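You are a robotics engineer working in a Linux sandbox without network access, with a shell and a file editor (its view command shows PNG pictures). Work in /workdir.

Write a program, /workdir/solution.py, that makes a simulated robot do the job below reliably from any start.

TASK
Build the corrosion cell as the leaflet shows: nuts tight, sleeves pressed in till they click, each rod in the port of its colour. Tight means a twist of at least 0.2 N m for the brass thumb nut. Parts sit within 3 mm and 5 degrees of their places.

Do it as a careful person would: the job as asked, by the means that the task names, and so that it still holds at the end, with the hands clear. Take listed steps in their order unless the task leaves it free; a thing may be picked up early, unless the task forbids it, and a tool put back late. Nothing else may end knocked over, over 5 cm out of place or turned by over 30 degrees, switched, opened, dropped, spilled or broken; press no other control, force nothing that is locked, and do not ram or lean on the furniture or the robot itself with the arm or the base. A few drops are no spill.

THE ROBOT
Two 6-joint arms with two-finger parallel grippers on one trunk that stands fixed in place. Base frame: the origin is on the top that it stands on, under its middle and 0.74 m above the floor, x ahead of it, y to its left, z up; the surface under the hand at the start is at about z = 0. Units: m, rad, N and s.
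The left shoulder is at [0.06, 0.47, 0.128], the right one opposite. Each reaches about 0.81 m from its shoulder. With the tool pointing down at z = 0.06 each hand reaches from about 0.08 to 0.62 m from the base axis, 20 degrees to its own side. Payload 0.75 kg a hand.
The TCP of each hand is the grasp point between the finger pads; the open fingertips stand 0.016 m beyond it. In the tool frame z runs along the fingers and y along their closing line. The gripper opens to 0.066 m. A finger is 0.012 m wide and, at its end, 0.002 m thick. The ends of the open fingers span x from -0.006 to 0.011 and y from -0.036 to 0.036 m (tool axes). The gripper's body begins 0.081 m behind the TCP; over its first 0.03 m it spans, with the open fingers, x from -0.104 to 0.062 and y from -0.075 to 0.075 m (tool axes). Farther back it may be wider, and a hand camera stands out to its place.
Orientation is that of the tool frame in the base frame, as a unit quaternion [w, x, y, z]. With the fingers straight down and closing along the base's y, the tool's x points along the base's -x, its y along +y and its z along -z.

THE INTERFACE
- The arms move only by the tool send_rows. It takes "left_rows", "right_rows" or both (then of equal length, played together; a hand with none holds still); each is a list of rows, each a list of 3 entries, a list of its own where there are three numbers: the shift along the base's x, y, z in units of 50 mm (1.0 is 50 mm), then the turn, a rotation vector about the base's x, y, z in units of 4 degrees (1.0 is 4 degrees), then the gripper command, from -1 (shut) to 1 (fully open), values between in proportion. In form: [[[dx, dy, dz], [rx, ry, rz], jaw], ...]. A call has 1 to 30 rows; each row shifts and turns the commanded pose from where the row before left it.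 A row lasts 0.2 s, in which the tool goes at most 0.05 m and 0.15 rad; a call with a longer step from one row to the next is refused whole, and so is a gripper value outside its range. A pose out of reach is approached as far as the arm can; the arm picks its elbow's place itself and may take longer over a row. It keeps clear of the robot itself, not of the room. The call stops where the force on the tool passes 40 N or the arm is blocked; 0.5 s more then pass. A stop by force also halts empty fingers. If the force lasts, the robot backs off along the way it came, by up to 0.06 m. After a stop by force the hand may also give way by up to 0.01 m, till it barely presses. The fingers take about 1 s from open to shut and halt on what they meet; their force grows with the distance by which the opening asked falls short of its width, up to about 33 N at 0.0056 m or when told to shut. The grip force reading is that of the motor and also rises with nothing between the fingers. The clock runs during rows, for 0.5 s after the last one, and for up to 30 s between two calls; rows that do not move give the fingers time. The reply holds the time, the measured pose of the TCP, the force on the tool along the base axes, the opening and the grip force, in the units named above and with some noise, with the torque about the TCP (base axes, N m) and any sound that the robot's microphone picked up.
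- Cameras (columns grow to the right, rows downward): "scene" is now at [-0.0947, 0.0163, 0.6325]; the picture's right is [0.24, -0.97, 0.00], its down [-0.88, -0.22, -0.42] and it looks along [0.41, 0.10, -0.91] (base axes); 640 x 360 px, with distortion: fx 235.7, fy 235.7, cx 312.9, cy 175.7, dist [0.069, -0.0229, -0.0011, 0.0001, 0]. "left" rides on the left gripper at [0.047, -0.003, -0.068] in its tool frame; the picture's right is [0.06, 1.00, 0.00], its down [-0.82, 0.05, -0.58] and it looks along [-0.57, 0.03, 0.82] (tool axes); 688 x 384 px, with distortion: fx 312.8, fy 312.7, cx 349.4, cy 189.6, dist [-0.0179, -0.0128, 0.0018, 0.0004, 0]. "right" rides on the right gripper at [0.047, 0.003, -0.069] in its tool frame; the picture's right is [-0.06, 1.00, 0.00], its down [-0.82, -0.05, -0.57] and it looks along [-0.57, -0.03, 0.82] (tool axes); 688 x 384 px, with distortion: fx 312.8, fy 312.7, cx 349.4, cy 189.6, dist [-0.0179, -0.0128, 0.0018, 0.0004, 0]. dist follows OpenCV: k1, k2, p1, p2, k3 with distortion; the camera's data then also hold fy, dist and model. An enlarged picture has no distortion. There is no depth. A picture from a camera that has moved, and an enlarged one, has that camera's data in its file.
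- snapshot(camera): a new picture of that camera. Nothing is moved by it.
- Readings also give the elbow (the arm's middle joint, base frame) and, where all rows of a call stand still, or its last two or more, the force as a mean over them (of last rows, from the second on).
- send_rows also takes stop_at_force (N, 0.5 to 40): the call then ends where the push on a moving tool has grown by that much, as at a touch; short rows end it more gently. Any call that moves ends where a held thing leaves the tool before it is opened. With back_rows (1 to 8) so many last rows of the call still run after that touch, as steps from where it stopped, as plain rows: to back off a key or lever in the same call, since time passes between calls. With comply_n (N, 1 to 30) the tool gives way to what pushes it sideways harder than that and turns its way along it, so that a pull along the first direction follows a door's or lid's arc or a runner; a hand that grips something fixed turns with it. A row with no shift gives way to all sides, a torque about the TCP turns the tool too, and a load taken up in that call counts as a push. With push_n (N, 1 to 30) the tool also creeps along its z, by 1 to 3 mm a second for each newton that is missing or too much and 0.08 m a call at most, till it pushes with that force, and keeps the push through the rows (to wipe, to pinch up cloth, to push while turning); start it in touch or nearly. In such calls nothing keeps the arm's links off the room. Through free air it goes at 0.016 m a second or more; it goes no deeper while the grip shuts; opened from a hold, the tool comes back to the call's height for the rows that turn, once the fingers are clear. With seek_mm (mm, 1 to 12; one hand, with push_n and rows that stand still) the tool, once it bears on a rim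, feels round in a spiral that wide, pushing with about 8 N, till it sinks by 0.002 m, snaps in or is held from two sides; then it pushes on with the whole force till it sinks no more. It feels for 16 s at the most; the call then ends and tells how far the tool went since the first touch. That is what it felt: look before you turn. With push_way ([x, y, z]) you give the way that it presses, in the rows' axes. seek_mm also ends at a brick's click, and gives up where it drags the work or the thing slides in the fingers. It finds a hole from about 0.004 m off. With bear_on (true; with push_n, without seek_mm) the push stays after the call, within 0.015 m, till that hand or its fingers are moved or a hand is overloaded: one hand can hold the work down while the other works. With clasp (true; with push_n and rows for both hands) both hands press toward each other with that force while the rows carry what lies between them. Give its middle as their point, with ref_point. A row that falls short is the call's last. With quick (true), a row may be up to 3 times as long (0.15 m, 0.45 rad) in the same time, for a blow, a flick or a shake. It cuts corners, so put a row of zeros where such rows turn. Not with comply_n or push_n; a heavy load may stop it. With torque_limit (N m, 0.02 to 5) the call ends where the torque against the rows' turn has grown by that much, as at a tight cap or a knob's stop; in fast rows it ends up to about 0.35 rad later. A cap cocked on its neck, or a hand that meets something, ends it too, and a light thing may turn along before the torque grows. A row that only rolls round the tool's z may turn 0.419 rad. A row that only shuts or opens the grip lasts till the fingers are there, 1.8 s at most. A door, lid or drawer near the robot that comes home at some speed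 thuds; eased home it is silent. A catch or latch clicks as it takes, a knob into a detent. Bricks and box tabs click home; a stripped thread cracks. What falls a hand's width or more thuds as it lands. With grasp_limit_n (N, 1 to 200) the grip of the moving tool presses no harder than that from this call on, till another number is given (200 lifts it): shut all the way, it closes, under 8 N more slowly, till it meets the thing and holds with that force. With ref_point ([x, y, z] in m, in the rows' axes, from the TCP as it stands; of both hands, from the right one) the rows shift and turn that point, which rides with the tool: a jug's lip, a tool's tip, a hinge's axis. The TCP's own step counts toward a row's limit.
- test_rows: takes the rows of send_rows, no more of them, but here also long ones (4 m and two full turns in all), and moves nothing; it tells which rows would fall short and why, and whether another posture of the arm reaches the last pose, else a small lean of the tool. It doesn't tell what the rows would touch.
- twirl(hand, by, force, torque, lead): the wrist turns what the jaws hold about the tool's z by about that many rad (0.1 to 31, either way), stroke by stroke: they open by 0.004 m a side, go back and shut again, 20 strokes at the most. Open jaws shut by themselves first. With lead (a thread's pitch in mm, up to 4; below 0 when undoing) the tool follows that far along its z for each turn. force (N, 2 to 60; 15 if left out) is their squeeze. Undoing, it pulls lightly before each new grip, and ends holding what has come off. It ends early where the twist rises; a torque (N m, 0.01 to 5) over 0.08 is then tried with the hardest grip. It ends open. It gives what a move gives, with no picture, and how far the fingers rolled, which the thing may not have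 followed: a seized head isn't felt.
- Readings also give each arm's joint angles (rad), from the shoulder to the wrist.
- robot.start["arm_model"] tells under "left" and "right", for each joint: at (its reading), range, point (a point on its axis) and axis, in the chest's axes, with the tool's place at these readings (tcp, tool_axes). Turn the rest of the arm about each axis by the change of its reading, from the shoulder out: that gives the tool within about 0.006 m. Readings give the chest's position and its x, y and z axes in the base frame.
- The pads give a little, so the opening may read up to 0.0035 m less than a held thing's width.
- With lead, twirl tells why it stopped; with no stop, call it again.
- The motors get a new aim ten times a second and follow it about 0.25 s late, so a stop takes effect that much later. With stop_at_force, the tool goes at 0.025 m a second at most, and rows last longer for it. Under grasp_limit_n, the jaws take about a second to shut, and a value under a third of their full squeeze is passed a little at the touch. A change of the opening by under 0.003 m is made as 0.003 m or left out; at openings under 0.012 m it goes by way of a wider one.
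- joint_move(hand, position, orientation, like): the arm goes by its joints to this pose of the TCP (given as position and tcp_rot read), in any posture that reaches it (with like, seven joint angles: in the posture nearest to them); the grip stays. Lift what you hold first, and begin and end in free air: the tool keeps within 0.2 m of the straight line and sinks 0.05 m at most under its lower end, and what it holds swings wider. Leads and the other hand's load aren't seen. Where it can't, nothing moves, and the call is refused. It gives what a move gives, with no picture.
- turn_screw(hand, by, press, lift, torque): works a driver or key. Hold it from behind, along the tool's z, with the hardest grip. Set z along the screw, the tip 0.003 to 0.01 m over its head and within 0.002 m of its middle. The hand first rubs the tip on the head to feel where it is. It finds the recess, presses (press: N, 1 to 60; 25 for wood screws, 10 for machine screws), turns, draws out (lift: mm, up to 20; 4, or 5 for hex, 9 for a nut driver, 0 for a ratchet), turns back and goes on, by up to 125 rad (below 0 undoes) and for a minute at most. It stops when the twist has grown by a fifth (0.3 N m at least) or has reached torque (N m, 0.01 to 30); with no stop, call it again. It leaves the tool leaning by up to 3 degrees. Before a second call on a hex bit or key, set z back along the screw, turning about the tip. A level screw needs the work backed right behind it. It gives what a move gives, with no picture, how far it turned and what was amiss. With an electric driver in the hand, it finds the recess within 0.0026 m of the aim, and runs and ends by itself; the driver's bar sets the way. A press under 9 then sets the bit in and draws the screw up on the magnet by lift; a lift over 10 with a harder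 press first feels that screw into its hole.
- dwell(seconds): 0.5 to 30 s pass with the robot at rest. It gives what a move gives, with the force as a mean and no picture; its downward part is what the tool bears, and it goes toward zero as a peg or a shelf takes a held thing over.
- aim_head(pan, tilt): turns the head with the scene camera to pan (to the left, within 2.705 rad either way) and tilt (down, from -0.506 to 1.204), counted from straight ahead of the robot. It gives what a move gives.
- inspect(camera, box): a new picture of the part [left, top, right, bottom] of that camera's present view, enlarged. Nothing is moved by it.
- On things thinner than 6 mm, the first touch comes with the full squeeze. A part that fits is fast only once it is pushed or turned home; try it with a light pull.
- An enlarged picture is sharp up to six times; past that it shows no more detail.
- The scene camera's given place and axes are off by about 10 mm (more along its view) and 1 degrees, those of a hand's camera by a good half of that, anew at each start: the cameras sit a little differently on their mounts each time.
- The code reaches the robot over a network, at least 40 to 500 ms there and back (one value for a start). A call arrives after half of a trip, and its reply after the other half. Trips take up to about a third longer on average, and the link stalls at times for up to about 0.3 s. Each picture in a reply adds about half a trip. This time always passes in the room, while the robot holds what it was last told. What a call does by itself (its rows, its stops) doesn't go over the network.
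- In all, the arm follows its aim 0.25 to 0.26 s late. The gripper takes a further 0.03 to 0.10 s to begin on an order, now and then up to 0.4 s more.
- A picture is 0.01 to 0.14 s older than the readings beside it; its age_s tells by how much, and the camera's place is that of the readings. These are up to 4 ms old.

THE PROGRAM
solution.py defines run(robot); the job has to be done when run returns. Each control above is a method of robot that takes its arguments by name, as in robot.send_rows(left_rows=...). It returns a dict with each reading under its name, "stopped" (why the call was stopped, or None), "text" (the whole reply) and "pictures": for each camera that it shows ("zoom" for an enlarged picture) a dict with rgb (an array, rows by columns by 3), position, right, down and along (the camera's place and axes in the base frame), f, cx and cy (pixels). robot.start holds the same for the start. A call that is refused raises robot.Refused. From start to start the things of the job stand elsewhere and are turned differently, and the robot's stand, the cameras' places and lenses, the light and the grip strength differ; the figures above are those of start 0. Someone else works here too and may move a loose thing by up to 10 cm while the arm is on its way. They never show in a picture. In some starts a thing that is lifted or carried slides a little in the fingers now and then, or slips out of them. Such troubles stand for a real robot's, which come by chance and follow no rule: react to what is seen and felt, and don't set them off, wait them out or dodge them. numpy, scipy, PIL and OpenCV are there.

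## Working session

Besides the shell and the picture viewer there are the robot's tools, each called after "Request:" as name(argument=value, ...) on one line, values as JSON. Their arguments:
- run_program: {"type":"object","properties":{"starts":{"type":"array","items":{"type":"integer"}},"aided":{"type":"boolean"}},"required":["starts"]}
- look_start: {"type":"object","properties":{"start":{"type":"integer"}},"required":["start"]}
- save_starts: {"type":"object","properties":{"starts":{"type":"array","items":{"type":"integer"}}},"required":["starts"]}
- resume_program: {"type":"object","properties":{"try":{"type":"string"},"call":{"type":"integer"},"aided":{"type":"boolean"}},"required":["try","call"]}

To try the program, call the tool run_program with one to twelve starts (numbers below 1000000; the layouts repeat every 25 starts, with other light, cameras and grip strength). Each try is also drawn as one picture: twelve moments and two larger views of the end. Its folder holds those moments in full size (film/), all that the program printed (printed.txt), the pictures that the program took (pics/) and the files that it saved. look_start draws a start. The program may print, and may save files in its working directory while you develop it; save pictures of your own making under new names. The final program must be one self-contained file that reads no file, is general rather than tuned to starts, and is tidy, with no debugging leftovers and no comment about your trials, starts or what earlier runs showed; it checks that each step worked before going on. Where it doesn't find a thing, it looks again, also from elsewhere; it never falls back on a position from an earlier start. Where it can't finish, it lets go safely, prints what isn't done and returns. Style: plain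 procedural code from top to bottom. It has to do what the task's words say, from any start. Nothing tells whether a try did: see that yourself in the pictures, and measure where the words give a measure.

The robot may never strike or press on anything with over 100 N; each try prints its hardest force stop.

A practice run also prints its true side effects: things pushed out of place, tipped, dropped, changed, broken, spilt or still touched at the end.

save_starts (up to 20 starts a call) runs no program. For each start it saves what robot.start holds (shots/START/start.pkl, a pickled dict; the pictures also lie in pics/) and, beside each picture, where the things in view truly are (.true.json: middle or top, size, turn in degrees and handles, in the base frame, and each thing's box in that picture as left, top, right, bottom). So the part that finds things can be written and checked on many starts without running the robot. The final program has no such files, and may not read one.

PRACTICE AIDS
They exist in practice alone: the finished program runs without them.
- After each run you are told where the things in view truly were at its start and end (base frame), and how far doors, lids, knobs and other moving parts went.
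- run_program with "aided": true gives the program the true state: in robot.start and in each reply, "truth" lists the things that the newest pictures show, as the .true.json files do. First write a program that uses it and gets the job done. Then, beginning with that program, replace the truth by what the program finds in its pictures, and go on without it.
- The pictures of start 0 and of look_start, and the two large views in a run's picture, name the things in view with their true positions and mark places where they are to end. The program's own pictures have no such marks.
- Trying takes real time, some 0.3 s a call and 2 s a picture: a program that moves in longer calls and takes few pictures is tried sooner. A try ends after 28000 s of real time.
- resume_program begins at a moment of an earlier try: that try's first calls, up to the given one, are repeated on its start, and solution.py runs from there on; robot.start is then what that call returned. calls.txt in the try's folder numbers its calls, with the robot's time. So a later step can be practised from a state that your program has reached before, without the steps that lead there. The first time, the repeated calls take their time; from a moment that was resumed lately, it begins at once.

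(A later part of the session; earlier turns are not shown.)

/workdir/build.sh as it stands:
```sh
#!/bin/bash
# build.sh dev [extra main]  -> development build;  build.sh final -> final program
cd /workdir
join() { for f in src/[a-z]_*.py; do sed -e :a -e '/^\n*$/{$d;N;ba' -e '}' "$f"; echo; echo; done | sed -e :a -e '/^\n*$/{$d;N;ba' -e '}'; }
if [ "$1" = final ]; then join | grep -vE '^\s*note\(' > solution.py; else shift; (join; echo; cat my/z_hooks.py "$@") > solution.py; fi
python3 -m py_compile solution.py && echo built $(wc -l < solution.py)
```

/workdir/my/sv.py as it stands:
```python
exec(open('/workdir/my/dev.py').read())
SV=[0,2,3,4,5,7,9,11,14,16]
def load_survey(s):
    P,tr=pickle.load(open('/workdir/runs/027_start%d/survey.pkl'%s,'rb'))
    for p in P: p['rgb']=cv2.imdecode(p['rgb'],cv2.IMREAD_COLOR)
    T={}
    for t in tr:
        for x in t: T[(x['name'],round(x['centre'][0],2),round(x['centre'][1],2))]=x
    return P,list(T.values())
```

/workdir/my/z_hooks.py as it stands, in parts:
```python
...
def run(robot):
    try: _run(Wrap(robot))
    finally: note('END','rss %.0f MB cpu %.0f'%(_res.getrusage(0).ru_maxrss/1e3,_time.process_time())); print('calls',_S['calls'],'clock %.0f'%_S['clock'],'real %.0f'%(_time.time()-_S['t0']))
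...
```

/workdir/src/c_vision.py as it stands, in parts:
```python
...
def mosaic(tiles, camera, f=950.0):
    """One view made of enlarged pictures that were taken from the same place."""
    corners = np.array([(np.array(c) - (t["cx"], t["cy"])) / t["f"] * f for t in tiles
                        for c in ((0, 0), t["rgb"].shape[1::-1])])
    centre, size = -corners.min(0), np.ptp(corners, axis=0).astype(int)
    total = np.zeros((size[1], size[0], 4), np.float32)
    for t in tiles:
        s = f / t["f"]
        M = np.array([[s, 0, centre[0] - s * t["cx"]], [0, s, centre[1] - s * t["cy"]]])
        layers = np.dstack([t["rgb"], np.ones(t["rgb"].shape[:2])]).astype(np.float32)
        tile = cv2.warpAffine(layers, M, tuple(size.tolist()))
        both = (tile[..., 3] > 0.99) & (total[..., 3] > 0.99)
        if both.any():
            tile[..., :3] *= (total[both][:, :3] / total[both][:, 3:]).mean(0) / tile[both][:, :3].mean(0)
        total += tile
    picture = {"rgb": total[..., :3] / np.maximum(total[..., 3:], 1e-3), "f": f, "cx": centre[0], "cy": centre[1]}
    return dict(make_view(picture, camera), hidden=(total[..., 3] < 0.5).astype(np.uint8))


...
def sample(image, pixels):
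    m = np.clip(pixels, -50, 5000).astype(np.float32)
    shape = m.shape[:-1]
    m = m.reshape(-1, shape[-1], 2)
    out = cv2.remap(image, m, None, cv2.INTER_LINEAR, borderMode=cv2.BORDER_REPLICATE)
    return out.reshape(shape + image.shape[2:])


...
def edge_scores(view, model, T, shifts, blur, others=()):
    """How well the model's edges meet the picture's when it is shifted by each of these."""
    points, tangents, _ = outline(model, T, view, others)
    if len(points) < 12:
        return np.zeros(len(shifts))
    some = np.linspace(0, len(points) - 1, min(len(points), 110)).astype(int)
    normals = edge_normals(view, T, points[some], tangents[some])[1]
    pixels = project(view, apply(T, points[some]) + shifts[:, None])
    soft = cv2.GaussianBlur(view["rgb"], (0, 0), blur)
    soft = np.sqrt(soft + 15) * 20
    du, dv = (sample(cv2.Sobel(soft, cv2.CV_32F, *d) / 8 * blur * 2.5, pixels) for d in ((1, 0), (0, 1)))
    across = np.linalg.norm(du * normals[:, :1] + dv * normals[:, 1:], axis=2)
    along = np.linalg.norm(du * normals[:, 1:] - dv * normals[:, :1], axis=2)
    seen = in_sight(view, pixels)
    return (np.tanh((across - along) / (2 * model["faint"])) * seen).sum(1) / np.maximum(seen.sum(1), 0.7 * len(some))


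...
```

Request:
resume_program(try="028_start1", call=349, aided=true)

```text
start 1: the program ran to its end; ended at 1996 s after 592 calls; force stops 0; side effects: none; picture: runs/031_start1/film.png
truly, at the start (base frame, m): cell stand middle [0.174, -0.001, 0.06], turned -103.0 degrees; glass jar middle [0.088, 0.167, 0.041], turned -83.0 degrees; orange rim gasket middle [0.25, 0.191, 0.006], turned -68.0 degrees; white cell lid middle [0.233, 0.389, 0.014], turned 152.0 degrees; green specimen rod middle [0.293, -0.315, 0.077], turned -86.0 degrees; purple gas tube middle [0.299, -0.407, 0.068], turned -86.0 degrees; red graphite rod middle [0.285, -0.177, 0.068], turned -86.0 degrees; red graphite rod middle [0.296, -0.361, 0.068], turned -86.0 degrees; blue reference electrode middle [0.29, -0.269, 0.068], turned -86.0 degrees; yellow temperature probe middle [0.287, -0.223, 0.068], turned -86.0 degrees; brass thumb nut middle [0.062, -0.158, 0.008], turned -109.0 degrees; brass thumb nut middle [0.225, -0.471, 0.008], turned -143.0 degrees; brass thumb nut middle [0.128, -0.179, 0.008], turned 120.0 degrees; black port sleeve middle [0.109, -0.322, 0.012], turned 56.0 degrees; black port sleeve middle [0.316, -0.041, 0.012], turned -126.0 degrees; black port sleeve middle [0.152, -0.13, 0.012], turned -1.0 degrees
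truly, at the end (base frame, m): cell stand middle [0.175, -0.003, 0.06], turned -104.0 degrees; glass jar middle [0.175, -0.004, 0.05], turned -53.0 degrees; white cell lid middle [0.175, -0.003, 0.108], turned -104.0 degrees; green specimen rod middle [0.175, -0.003, 0.101], turned -91.0 degrees; purple gas tube middle [0.207, -0.011, 0.092], turned 60.0 degrees; red graphite rod middle [0.192, 0.025, 0.092], turned -119.0 degrees; red graphite rod middle [0.177, -0.036, 0.092], turned 61.0 degrees; blue reference electrode middle [0.153, 0.022, 0.092], turned -10.0 degrees; yellow temperature probe middle [0.144, -0.015, 0.092], turned -155.0 degrees; brass thumb nut middle [0.151, 0.057, 0.111], turned -148.0 degrees; brass thumb nut middle [0.126, -0.046, 0.111], turned 137.0 degrees; brass thumb nut middle [0.238, -0.019, 0.111], turned -10.0 degrees; black port sleeve middle [0.144, -0.016, 0.107], turned 43.0 degrees; black port sleeve middle [0.175, -0.003, 0.125], turned -1.0 degrees; black port sleeve middle [0.177, -0.036, 0.107], turned 5.0 degrees; black port sleeve middle [0.192, 0.025, 0.107], turned 67.0 degrees
calls 941 clock 1996 real 2557
```

```bash
cd /workdir && cut -c1-200 runs/031*/log.txt | grep -v 'span\|UPRIGHT\|closed in\|torque grew' | sed 's/ TRUE/ T/g; s/| tilt/|/g' | head -75
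```

```text
[349|0|1] STEP snug_down [] 
[351|807|6] measure lid #1 (173.6 -1.5 94.2 | 0.4 -0.1 yaw -13.0) 0.87 was (173.8 -1.7 93.3 | 0.0 0.0 yaw -13.5) T 174 -3 z 94..122 yaw -103.0
[358|821|23] regrip [-1.66 -0.5   0.15] 0.0259 32.6
[359|828|65] turned 5.20 of 5.20 {'torque_limit': 0.1} lag 6.0 torque 0.10 [-1.7 -5.4 -0.2] [ 0.5  -2.4   0.73]
[362|835|82] regrip [-2.   -1.35  1.19] 0.0258 32.8
[363|840|109] turned 3.27 of 5.20 {'torque_limit': 0.1} lag 0.0 torque -0.13 [-1.4 -3.1 -0.1] [ 1.68 -0.23  0.98]
[365|843|118] after opening, dither moves by [ 0.11  0.28 -1.5 ]
[366|843|120] left T 238 -19 z 104..119 yaw -12.0 T 175 -4 z 93..124 yaw -104.0
[367|846|123] STEP snug_down [] 
[372|862|141] measure lid #2 (173.7 -2.8 94.5 | 0.6 -0.1 yaw -13.8) 0.99 was (173.6 -1.5 94.2 | 0.0 0.0 yaw -13.0) T 175 -4 z 93..124 yaw -104.0
[380|877|161] regrip [-1.04 -0.04  0.55] 0.0258 33.0
[381|885|202] turned 5.19 of 5.20 {'torque_limit': 0.1} lag 16.8 torque 0.15 [ 0.4  0.1 -0.9] [0.9  0.39 0.29]
[385|894|219] regrip [-0.87 -0.87  1.18] 0.0259 32.6
[386|897|233] turned 0.99 of 5.20 {'torque_limit': 0.1} lag 0.0 torque -0.13 [ 0.6 -0.1 -0.4] [-2.1   0.68  0.55]
[388|900|239] after opening, dither moves by [-0.14  0.41 -0.44]
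[389|900|240] left T 151 57 z 104..119 yaw -88.0 T 175 -3 z 94..122 yaw -104.0
[390|903|243] STEP snug_down [] 
[395|918|259] measure lid #3 (174.3 -2.9 93.4 | 0.0 0.0 yaw -14.2) 0.99 was (173.7 -2.8 94.5 | 0.0 0.0 yaw -13.8) T 175 -3 z 94..122 yaw -104.0
[401|930|273] regrip [ 0.39  0.34 -0.27] 0.0259 33.1
[402|938|320] turned 5.19 of 5.20 {'torque_limit': 0.1} lag 12.2 torque -0.02 [-0.3 -0.1 -2.3] [-0.49  0.47  0.11]
[406|946|335] regrip [0.1  0.38 0.76] 0.0259 33.1
[407|950|352] turned 1.75 of 5.20 {'torque_limit': 0.1} lag 0.0 torque -0.11 [-0.1 -1.6  0.5] [0.03 0.4  1.03]
[409|953|359] after opening, dither moves by [1.06 0.19 1.34]
[410|953|360] left T 126 -46 z 104..119 yaw -169.0 T 175 -4 z 94..122 yaw -104.0
[411|956|363] STEP tighten [] 
[415|963|371] measure lid #4 (174.2 -2.1 94.0 | 0.3 0.0 yaw -14.0) 0.91 was (174.3 -2.9 93.4 | 0.0 0.0 yaw -14.2) T 175 -4 z 94..122 yaw -104.0
[422|975|386] regrip [-0.4  -0.45 -0.72] 0.0262 33.0
[423|977|393] turned 0.06 of 0.80 {'torque_limit': 0.22} lag 0.0 torque -0.34 [-2.2 -4.6 -0.9] [-0.4  -0.45 -0.72]
[424|979|406] turned 0.23 of 0.45 {'torque_limit': 0.3} lag 0.0 torque -0.17 [-1.7 -3.5  0.5] [-0.92  0.67 -0.43]
[426|983|413] after opening, dither moves by [ 1.61  0.02 -0.74]
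[427|983|414] left T 238 -19 z 104..119 yaw -11.0 T 175 -4 z 94..122 yaw -104.0
[428|986|417] STEP tighten [] 
[433|1001|434] measure lid #5 (173.6 -2.3 93.9 | -0.1 -0.0 yaw -14.0) 0.99 was (174.2 -2.1 94.0 | 0.0 0.0 yaw -14.0) T 175 -4 z 94..122 yaw -104.0
[439|1012|447] regrip [ 0.11 -0.44 -0.09] 0.0259 32.9
[440|1018|472] turned 0.66 of 0.80 {'torque_limit': 0.22} lag 0.0 torque -0.12 [-0.6  1.   0. ] [-0.54 -0.46  0.18]
[441|1020|482] turned 0.17 of 0.45 {'torque_limit': 0.3} lag 0.0 torque -0.24 [-0.8  0.5 -0.5] [-0.83 -0.52  0.18]
[443|1023|490] after opening, dither moves by [-0.07  0.3  -0.  ]
[444|1023|491] left T 151 57 z 104..119 yaw -132.0 T 175 -3 z 94..122 yaw -104.0
[445|1026|494] STEP tighten [] 
[450|1041|512] measure lid #6 (174.1 -2.8 93.0 | 0.0 0.0 yaw -14.1) 0.99 was (173.6 -2.3 93.9 | 0.0 0.0 yaw -14.0) T 175 -3 z 94..122 yaw -104.0
[456|1052|525] regrip [ 0.12  0.01 -0.6 ] 0.0259 33.0
[457|1056|546] turned 0.75 of 0.80 {'torque_limit': 0.22} lag 40.8 torque 0.28 [0.4 2.6 0.6] [ 0.19 -0.   -0.6 ]
[460|1060|558] regrip [0.27 0.53 0.29] 0.0259 32.9
[461|1062|568] turned 0.13 of 0.80 {'torque_limit': 0.22} lag 0.0 torque -0.26 [-0.9 -1.8  1.1] [-0.09  0.59  0.29]
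[462|1064|579] turned 0.07 of 0.45 {'torque_limit': 0.3} lag 0.0 torque -0.24 [-0.4 -1.6  0.2] [0.27 0.53 0.29]
[464|1068|586] after opening, dither moves by [ 1.07  0.22 -0.89]
[465|1068|588] left T 126 -46 z 104..119 yaw 139.0 T 175 -4 z 94..122 yaw -104.0
[466|1071|591] STEP tighten [] 
[470|1076|598] measure lid #7 (174.1 -2.0 94.0 | 0.3 -0.1 yaw -14.0) 0.88 was (174.1 -2.8 93.0 | 0.0 0.0 yaw -14.1) T 175 -4 z 94..122 yaw -104.0
[477|1089|614] regrip [-0.56  1.08 -2.27] 0.0262 32.2
[478|1091|623] turned 0.06 of 0.80 {'torque_limit': 0.22} lag 0.0 torque -0.40 [-2.7 -3.8 -0.2] [-0.53  1.15 -1.81]
[479|1093|636] turned 0.18 of 0.45 {'torque_limit': 0.3} lag 0.0 torque -0.13 [-1.7 -3.7 -0.2] [-0.03  1.61 -1.82]
[481|1096|647] after opening, dither moves by [-0.86 -1.36 -3.01]
[482|1096|649] left T 238 -19 z 104..119 yaw -11.0 T 175 -4 z 94..122 yaw -104.0
[483|1100|651] STEP tighten [] 
[488|1115|669] measure lid #8 (173.5 -2.2 94.1 | -0.1 -0.0 yaw -14.0) 0.99 was (174.1 -2.0 94.0 | 0.0 0.0 yaw -14.0) T 175 -4 z 94..122 yaw -104.0
[495|1128|683] regrip [ 0.04 -0.26  0.48] 0.0259 33.6
[496|1130|695] turned 0.22 of 0.80 {'torque_limit': 0.22} lag 0.0 torque -0.26 [0.1 1.2 0.6] [ 0.04 -0.26  0.48]
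[497|1132|705] turned 0.12 of 0.45 {'torque_limit': 0.3} lag 0.0 torque -0.24 [ 0.3  2.3 -0.1] [0.03 0.05 0.48]
[499|1135|712] after opening, dither moves by [-0.22 -0.36  0.  ]
[500|1135|713] left T 151 57 z 104..119 yaw -148.0 T 175 -4 z 94..122 yaw -104.0
[501|1138|716] STEP tighten [] 
[506|1153|732] measure lid #9 (174.1 -2.8 93.0 | -0.0 0.0 yaw -14.1) 0.98 was (173.5 -2.2 94.1 | 0.0 0.0 yaw -14.0) T 175 -4 z 94..122 yaw -104.0
[512|1164|747] regrip [0.25 0.35 0.05] 0.0259 32.8
[513|1166|755] turned 0.06 of 0.80 {'torque_limit': 0.22} lag 0.0 torque -0.19 [-0.5 -0.9  0.3] [0.2  0.04 0.05]
[514|1168|765] turned 0.17 of 0.45 {'torque_limit': 0.3} lag 0.0 torque -0.28 [-0.5 -1.1 -0.2] [0.25 0.35 0.05]
[516|1172|772] after opening, dither moves by [-0.7  -0.21 -0.66]
[517|1172|774] left T 126 -46 z 104..119 yaw 137.0 T 175 -4 z 94..122 yaw -104.0
[518|1174|776] STEP install_next ['sleeve'] 
[518|1174|778] PLAN sleeve right [50.  0.] 2.3289578022254
[522|1182|788] measure sleeve #10 (164.1 -342.8 0.9 | -0.0 -0.1 yaw 0.0) 0.96 was (164.6 -343.9 0.0 | 0.0 0.0 yaw 0.0) T 163 -344 z 0..23 yaw -82.0
[527|1191|796] measure sleeve #11 (164.3 -343.2 0.8 | -0.2 -0.2 yaw -0.0) 0.97 was (164.1 -342.8 0.9 | 0.0 0.0 yaw 0.0) T 163 -344 z 0..23 yaw -82.0
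[528|1193|799] closed 0.0195 33.5
[530|1196|806] load sleeve #12 0.97 [-0.29  0.7  -0.1  -0.1  -0.42  0.  ] (162.9 -343.0 41.0 | -0.2 -0.5 yaw -0.3) T 162 -344 z 40..63 yaw -82.0
[532|1202|819] load sleeve #13 0.94 [-0.01  0.01  0.01  0.06 -0.02  0.  ] (206.2 -11.7 148.7 | -0.4 -0.3 yaw -39.2) T 207 -13 z 148..171 yaw -121.0
```

```bash
cd /workdir && cat > my/lg.sh <<'EOF'
#!/bin/bash
# lg.sh rundir from to [pattern]  -> compact log lines between two call numbers
awk -F'[][|]' -v a=${2:-0} -v b=${3:-99999} '/^\[/{c=$2} c>=a&&c<=b' /workdir/runs/$1*/log.txt | grep -v '  spot\|  placing\|span\|torque grew' | grep -E "${4:-.}" | sed -E 's/ TRUE/ T/g; s/\| tilt/|/g; s/^\[([0-9]+)\|[0-9]+\|[0-9]+\]/\1/; s/ was \([^)]*\)//; s/ +/ /g; s/yaw //g; s/-0\.0 /0 /g; s/ 0\.0 / 0 /g' | cut -c1-${W:-170}
EOF
chmod +x my/lg.sh; my/lg.sh 031 530 1000 'PLAN|seated|snap|TROUBLE|dipped|lowered|END'; my/lg.sh 031 760 1000 'rod|line_up' | head -50
```

```text
541 dipped to 6.8 of 9.0 [-0.08 0.78 6.76] [-3.2 -9. 0.5]
542 dipped more to 1.6 [0.16 0.38 1.57] [-0.5 -1.2 4. ]
542 lowered to 1.6 [0.16 0.38 1.57]
545 > send_rows F [-3.3, -7.4, 15.0] w 0.0195 | heard: snap
550 seated sleeve [-0.16 -0.08 0.82]
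550 PLAN sleeve right [180. 5.] 3.707855920529218
572 dipped to 3.1 of 9.0 [-0.18 0.37 3.14] [-2.1 -6.5 -4.4]
573 lowered to 0.8 [-0.08 0.61 0.85]
578 > send_rows F [-4.2, -20.1, 16.9] w 0.0195 | heard: snap
583 seated sleeve [-0.08 -0.21 0.89]
583 PLAN sleeve right [70. 0.] 2.4493952784561603
606 dipped to 6.4 of 9.0 [-0.55 0.58 6.44] [-1.5 -3.8 0.3]
607 dipped more to 2.3 [-0.54 0.59 2.32] [-1.9 -7.5 -0.7]
608 lowered to 2.0 [-0.23 0.37 2.03]
612 > send_rows F [-1.9, -11.0, 17.6] w 0.0195 | heard: snap
617 seated sleeve [-0.31 -0.03 1.07]
617 PLAN sleeve right [70. 5.] 2.552803081763303
637 dipped to 6.5 of 9.0 [-0.87 1.44 6.48] [-3. -8.9 2.9]
638 dipped more to 7.4 [-0.8 1.64 7.38] [-1.7 -3.3 8.7]
646 dipped to 1.9 of 9.0 [-0.8 0.42 1.89] [-1.3 -5.1 -3.1]
646 lowered to 1.9 [-0.8 0.42 1.89]
648 > send_rows F [-0.9, -6.7, 10.5] w 0.0198 | heard: snap
653 seated sleeve [-0.14 -0.28 1.02]
653 PLAN sleeve right [80. 0.] 2.0650592993249726
680 dipped to 5.9 of 9.0 [-0.71 0.08 5.89] [-2.7 -6.1 0. ]
681 dipped more to 4.7 [0.03 0.16 4.65] [-1.4 -6.9 -1. ]
689 dipped to 8.6 of 9.0 [0.63 1.23 8.56] [-0.4 -4.3 -0.2]
690 dipped more to 5.3 [0.06 0.44 5.26] [-2. -7.6 -1.3]
702 dipped to 0.6 of 9.0 [0.31 0.06 0.55] [ 0.2 -2.7 -0.8]
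702 lowered to 0.6 [0.31 0.06 0.55]
706 > send_rows F [-1.4, -7.1, 15.6] w 0.0197 | heard: snap
711 seated sleeve [-0.12 -0.07 0.82]
711 PLAN sleeve right [310. 0.] 2.4638203657984064
735 dipped to 2.2 of 9.0 [-0.73 0.6 2.16] [3.3 8.9 2.6]
735 lowered to 2.2 [-0.73 0.6 2.16]
737 > send_rows F [-1.8, -5.3, 5.1] w 0.0197 | heard: snap
742 seated sleeve [-0.05 -0.13 0.94]
742 PLAN green rod right [80. 15.] 1.179078222392112
765 dipped to 93.5 of 105.0 [-0.38 0.65 93.47] [-0.8 -4.4 -5. ]
766 lowered to 0.5 [ 0.7 -0.5 0.53]
771 seated green rod [-0.05 -0.5 0.9 ]
771 PLAN red rod right [90. 15.] 1.2347313057025477
793 dipped to 73.8 of 87.0 [ 0.01 -0.13 73.82] [-1.6 -7. -6.1]
794 lowered to 0.1 [ 0.45 -0.19 0.06]
799 seated red rod [-0.22 -0.55 0.96]
799 PLAN red rod right [290. 15.] 1.1256915006488477
824 dipped to 87.3 of 87.0 [ 0.4 5.75 87.27] [0.2 0. 7.7]
825 dipped more to 87.5 [ 1. 7.06 87.54] [-0.4 -1.6 7.2]
839 dipped to 77.7 of 87.0 [-0.73 0.13 77.71] [-0.1 -3.3 -3.9]
840 lowered to 1.1 [0.46 0.23 1.1 ]
845 seated red rod [-0.09 -0.93 0.91]
845 PLAN yellow rod right [90. 15.] 1.1578171549858176
875 dipped to 74.3 of 87.0 [ 0.03 0.1 74.34] [ 0.1 3.4 -0.4]
876 lowered to 0.7 [-1.26 0.4 0.66]
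881 seated yellow rod [-0.92 -0. 1.07]
881 PLAN blue rod right [40. 15.] 1.5404461207639317
901 dipped to 77.3 of 87.0 [ 0.08 -0.52 77.28] [1.4 4.8 2.1]
902 lowered to 1.1 [0.56 0.17 1.08]
907 seated blue rod [ 0.03 -0.58 1.18]
907 PLAN purple rod right [20. 15.] 1.123155922962822
933 dipped to 73.4 of 87.0 [ 0.34 0.52 73.41] [ 1.6 3.7 -0.3]
934 lowered to 0 [1.25 0.75 0.03]
939 seated purple rod [ 0.76 -0.47 1.06]
941 END rss 131 MB cpu 53
760 line_up [ 0.31 -0.87] 5.7 [-0.53 0.59 -3.54 -0.87 5.35 0.87]
762 line_up [0.55 0.92] 5.0 [-0.28 2.09 -2.82 -0.77 -0.79 1.9 ]
764 line_up [0.15 0.1 ] 5.3 [-2.14 0.23 -1.43 3.05 0.79 -2.68]
771 measure green rod #68 (172.7 -3.3 31.3 | 0.2 0.3 -4.1) 0.97 T 175 -3 z 31..172 -91.0
771 seated green rod [-0.05 -0.5 0.9 ]
771 STEP install_next ['red rod'] 
771 PLAN red rod right [90. 15.] 1.2347313057025477
773 measure red rod #69 (284.5 -176.3 6.0 | 0 0.8 0.0) 0.84 T 285 -177 z 6..129 -86.0
777 measure red rod #70 (285.0 -176.8 6.8 | 0 0.5 -0.0) 0.93 T 285 -177 z 6..129 -86.0
780 load rod #71 0.89 [ 0.05 0.78 -0.04 0.42 -0.66 0. ] (284.4 -176.8 61.7 | -0.3 0 0.1) T 284 -177 z 60..184 -86.0
782 load rod #72 0.86 [-0.07 0.01 -0.1 0.02 -0.91 0. ] (194.4 29.4 128.7 | -0.4 -0.9 -34.2) T 196 27 z 128..252 -121.0
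786 load rod #74 0.91 [ 0.12 -0.02 -0.05 -0.17 0.88 0. ] (189.7 22.7 126.9 | 0.3 -0.1 -34.0) T 193 22 z 127..250 -121.0
786 line_up [-1.25 -3.53] 9.5 [ 0.85 -11.84 4.45 -2.87 3.33 -0.31]
788 line_up [-0.33 -0.47] 5.4 [ 0.24 -3.61 4.48 0.37 -2.06 -0.85]
790 line_up [ 0.17 -0.94] 5.3 [-0.58 -8.01 11.91 -0.17 -7.29 -1.14]
792 line_up [-0.16 0.24] 1.2 [-0.29 12.84 -8.99 1.28 6.89 -1.21]
799 measure red rod #76 (190.1 24.9 31.1 | 0.3 0.2 -33.7) 0.93 T 192 25 z 31..154 -119.0
799 seated red rod [-0.22 -0.55 0.96]
799 STEP install_next ['red rod'] 
799 PLAN red rod right [290. 15.] 1.1256915006488477
801 measure red rod #77 (297.4 -357.8 7.5 | -0.2 -0.6 -0.0) 0.95 T 296 -361 z 6..129 -86.0
806 measure red rod #78 (297.5 -357.4 7.4 | -0.2 -0.7 0.0) 0.84 T 296 -361 z 6..129 -86.0
809 load rod #79 0.84 [ 0.87 0.86 0.01 0.23 -0.17 -0. ] (297.8 -358.2 62.7 | -0.2 -0.4 -0.1) T 296 -361 z 61..185 -86.0
811 load rod #80 0.85 [ 0.01 0.03 0.08 -0.01 0. -0. ] (177.9 -35.3 132.2 | -0.4 0 146.1) T 179 -36 z 132..255 60.0
815 load rod #82 0.92 [ 0.2 0.04 -0.2 -0.05 0.68 0. ] (176.4 -37.0 121.7 | -0.1 0.3 146.1) T 178 -37 z 121..245 60.0
815 line_up [ 0.6 -2.29] 4.3 [-0.08 2.43 -1.18 -4.13 2.81 1.14]
817 line_up [-1.03 0.65] 5.1 [ 0.87 -0.61 0.8 2.3 -1.95 1.99]
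819 line_up [-0.74 -0.06] 3.2 [ 0.56 2.38 2.37 1.55 -1.44 -0.99]
821 line_up [ 0.37 -1.52] 1.3 [-0.94 2.64 7.5 -0.87 -2.7 -1.9 ]
823 line_up [-0.33 0.46] 4.5 [-0.53 2.56 -1.93 2.36 0.69 -1.53]
828 load rod #83 0.96 [-0.04 0.01 -0.15 -0.2 1.94 0. ] (175.4 -35.6 124.5 | 0.5 0.8 146.2) T 178 -35 z 124..247 60.0
828 line_up [-0.4 -0.87] 7.1 [-1.67 2.51 -8.1 2.21 -1.17 -1.16]
830 line_up [ 1.11 -0.24] 2.6 [-0.95 0.78 6.71 -2.28 -6.69 -0.28]
832 line_up [-0.42 -1.8 ] 4.3 [ 1.14 -1.27 3.08 -2.11 3.08 1.97]
834 line_up [-0.94 0.22] 4.0 [ 3.02 3.18 -1.36 -1.64 1.41 2.87]
836 line_up [-0.86 -0.53] 5.6 [-0.44 -1.68 -0.13 3.25 2.55 -2.98]
838 line_up [0.06 0.14] 4.0 [-0.3 2.66 -0.7 0.44 0.17 -0.6 ]
845 measure red rod #85 (175.6 -36.7 31.5 | 0.3 0.3 146.0) 0.90 T 177 -36 z 31..154 61.0
845 seated red rod [-0.09 -0.93 0.91]
845 STEP install_next ['yellow rod'] 
845 PLAN yellow rod right [90. 15.] 1.1578171549858176
847 measure yellow rod #86 (288.0 -222.5 7.6 | 0 0.3 -0.0) 0.93 T 290 -269 z 6..129 -86.0
851 measure yellow rod #87 (288.3 -223.4 7.6 | -0.1 0.5 0.0) 0.91 T 290 -269 z 6..129 -86.0
854 load rod #88 0.83 [-0.11 0.69 -0.13 -0.38 -0.79 -0.01] (286.0 -221.3 63.0 | 0.3 -0.3 0.1) T 290 -269 z 6..129 -86.0
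856 load rod #89 0.90 [ 0.32 0.03 -0.53 0.03 -0.34 -0. ] (144.1 -14.1 129.4 | -0.3 0.2 -69.0) T 175 -3 z 31..172 -91.0
860 load rod #91 0.91 [ 0.03 0.01 -0.06 0. -0.02 0. ] (142.7 -15.2 125.1 | -0.2 -1.0 -68.5) T 175 -3 z 31..172 -91.0
860 line_up [-0.4 -0.55] 7.9 [ 1.45 -10.31 6.22 -0.86 -3.79 -4. ]
862 line_up [-0.26 -0.48] 3.0 [ 1.33 7.2 -4.49 -1.37 5.9 1.61]
864 line_up [-0.44 0.47] 6.4 [ 0.87 -4.83 2.58 0.21 -3.47 1.19]
866 line_up [-0.88 -1.74] 5.0 [-0.3 -2.38 2.59 2.81 3.5 -0.52]
```

View /workdir/runs/031_start1/film.png

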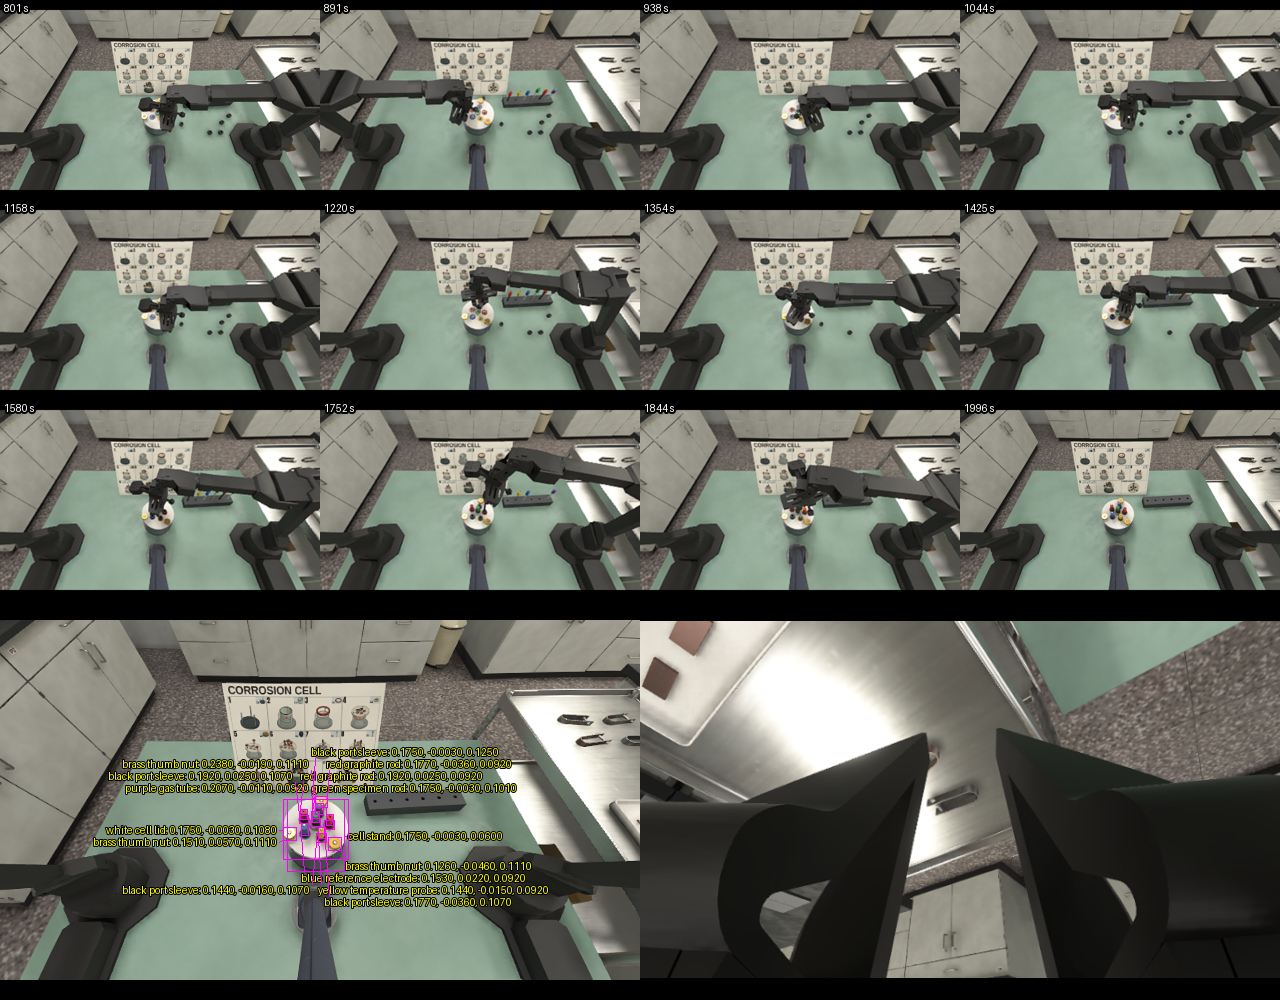

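```bash
cd /workdir
cat my/t13.py | head -20; cat > /tmp/m.py <<'EOF'
import resource,sys
sys.argv=['t13','2']
exec(open('/workdir/my/t13.py').read())
print(resource.getrusage(0).ru_maxrss/1e3)
EOF
python3 /tmp/m.py | tail -2 | cut -c1-200; free -m; ./build.sh dev
```

```text
exec(open('/workdir/my/sv.py').read())
import time
V='-v' in sys.argv
def note(*a):
    if V: print(*a)
ims=[]
for s in [int(a) for a in sys.argv[1:] if a.isdigit()] or SV:
    P,T=load_survey(s); v=mosaic(P[1:],given_pose(P[0])); t0=time.time(); painted(v,'white')
    things=new_things(); take_stock(things,v)
    rods=[t for t in things if 'colour' in t and t['pose'] is not None]
    print(s,'%.1fs'%(time.time()-t0),''.join(t['colour'][0] for t in sorted(rods,key=lambda r:-r['pose'][1,3])),'missing',[t['kind'] for t in things if t['pose'] is None])
    pickle.dump(things,open('/workdir/runs/027_start%d/things.pkl'%s,'wb'))
    w=hiding(v,things[:2]); im=draw(v,[(MODELS[t['kind']],t['pose']) for t in things if t['kind'] in MODELS and t['pose'] is not None]); im[w['hidden']>0]//=2
    ims.append(im[:760,330:1800])
sheet(ims,2,size=(800,414))
2 18.1s rybgrp missing ['sleeve']
275.08
               total        used        free      shared  buff/cache   available
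Mem:            3984         301        3597          13         309        3683
Swap:              0           0           0
built 1954
```

```bash
cd /workdir && cat > my/ed.py <<'EOF'
def sub(f,a,b):
    s=open('/workdir/src/'+f).read(); assert s.count(a)==1,(f,s.count(a),a); open('/workdir/src/'+f,'w').write(s.replace(a,b))
def cut(f,start,end,new):
    s=open('/workdir/src/'+f).read(); i=s.index(start); j=len(s) if end is None else s.index(end,i); open('/workdir/src/'+f,'w').write(s[:i]+new+s[j:])
EOF
python3 - <<'EOF'
exec(open('/workdir/my/ed.py').read())
sub('c_vision.py','''    soft = cv2.GaussianBlur(view["rgb"], (0, 0), blur)
    soft = np.sqrt(soft + 15) * 20
    du, dv = (sample(cv2.Sobel(soft, cv2.CV_32F, *d) / 8 * blur * 2.5, pixels) for d in ((1, 0), (0, 1)))
''','''    low = np.clip(pixels.min((0, 1)) - 4 * blur, 0, view["size"] - 8).astype(int)
    high = np.clip(pixels.max((0, 1)) + 4 * blur, low + 8, view["size"]).astype(int)
    soft = np.sqrt(cv2.GaussianBlur(view["rgb"][low[1]:high[1], low[0]:high[0]], (0, 0), blur) + 15) * 20
    du, dv = (sample(cv2.Sobel(soft, cv2.CV_32F, *d) / 8 * blur * 2.5, pixels - low) for d in ((1, 0), (0, 1)))
''')
sub('c_vision.py','''        total += tile
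''','''        total += tile
''')
EOF
cat > /tmp/p.py <<'EOF'
import cProfile,pstats,sys,resource
sys.argv=['t13','2']
cProfile.run(open('/workdir/my/t13.py').read(),'/tmp/prof'); pstats.Stats('/tmp/prof').sort_stats('tottime').print_stats(8); print(resource.getrusage(0).ru_maxrss/1e3)
EOF
python3 /tmp/p.py | grep -v '^$' | cut -c1-150; python3 -c "
import numpy,cv2,resource
from scipy.optimize import linear_sum_assignment
from scipy.spatial.transform import Rotation
print(resource.getrusage(0).ru_maxrss/1e3)"
```

```text
2 9.8s rybgrp missing ['sleeve']
Mon Dec 28 15:57:00 2026    /tmp/prof
         2257754 function calls (2241279 primitive calls) in 11.653 seconds
   Ordered by: internal time
   List reduced from 2597 to 8 due to restriction <8>
   ncalls  tottime  percall  cumtime  percall filename:lineno(function)
      371    4.229    0.011    4.229    0.011 {filter2D}
     9044    0.886    0.000    1.036    0.000 /workdir/src/c_vision.py:36(project)
       28    0.863    0.031    1.153    0.041 /workdir/src/f_find.py:20(painted)
        1    0.577    0.577    0.903    0.903 /workdir/src/c_vision.py:17(mosaic)
    34508    0.350    0.000    0.350    0.000 {method 'reduce' of 'numpy.ufunc' objects}
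       28    0.235    0.008    0.235    0.008 {split}
        9    0.235    0.026    0.235    0.026 {warpAffine}
257.664
91.628
```

```bash
cd /workdir && ./build.sh dev && (while sleep 10; do free -m | awk '/Mem/{print $7}'; done > /tmp/mem.log 2>&1 &)
```

```text
built 1955
```

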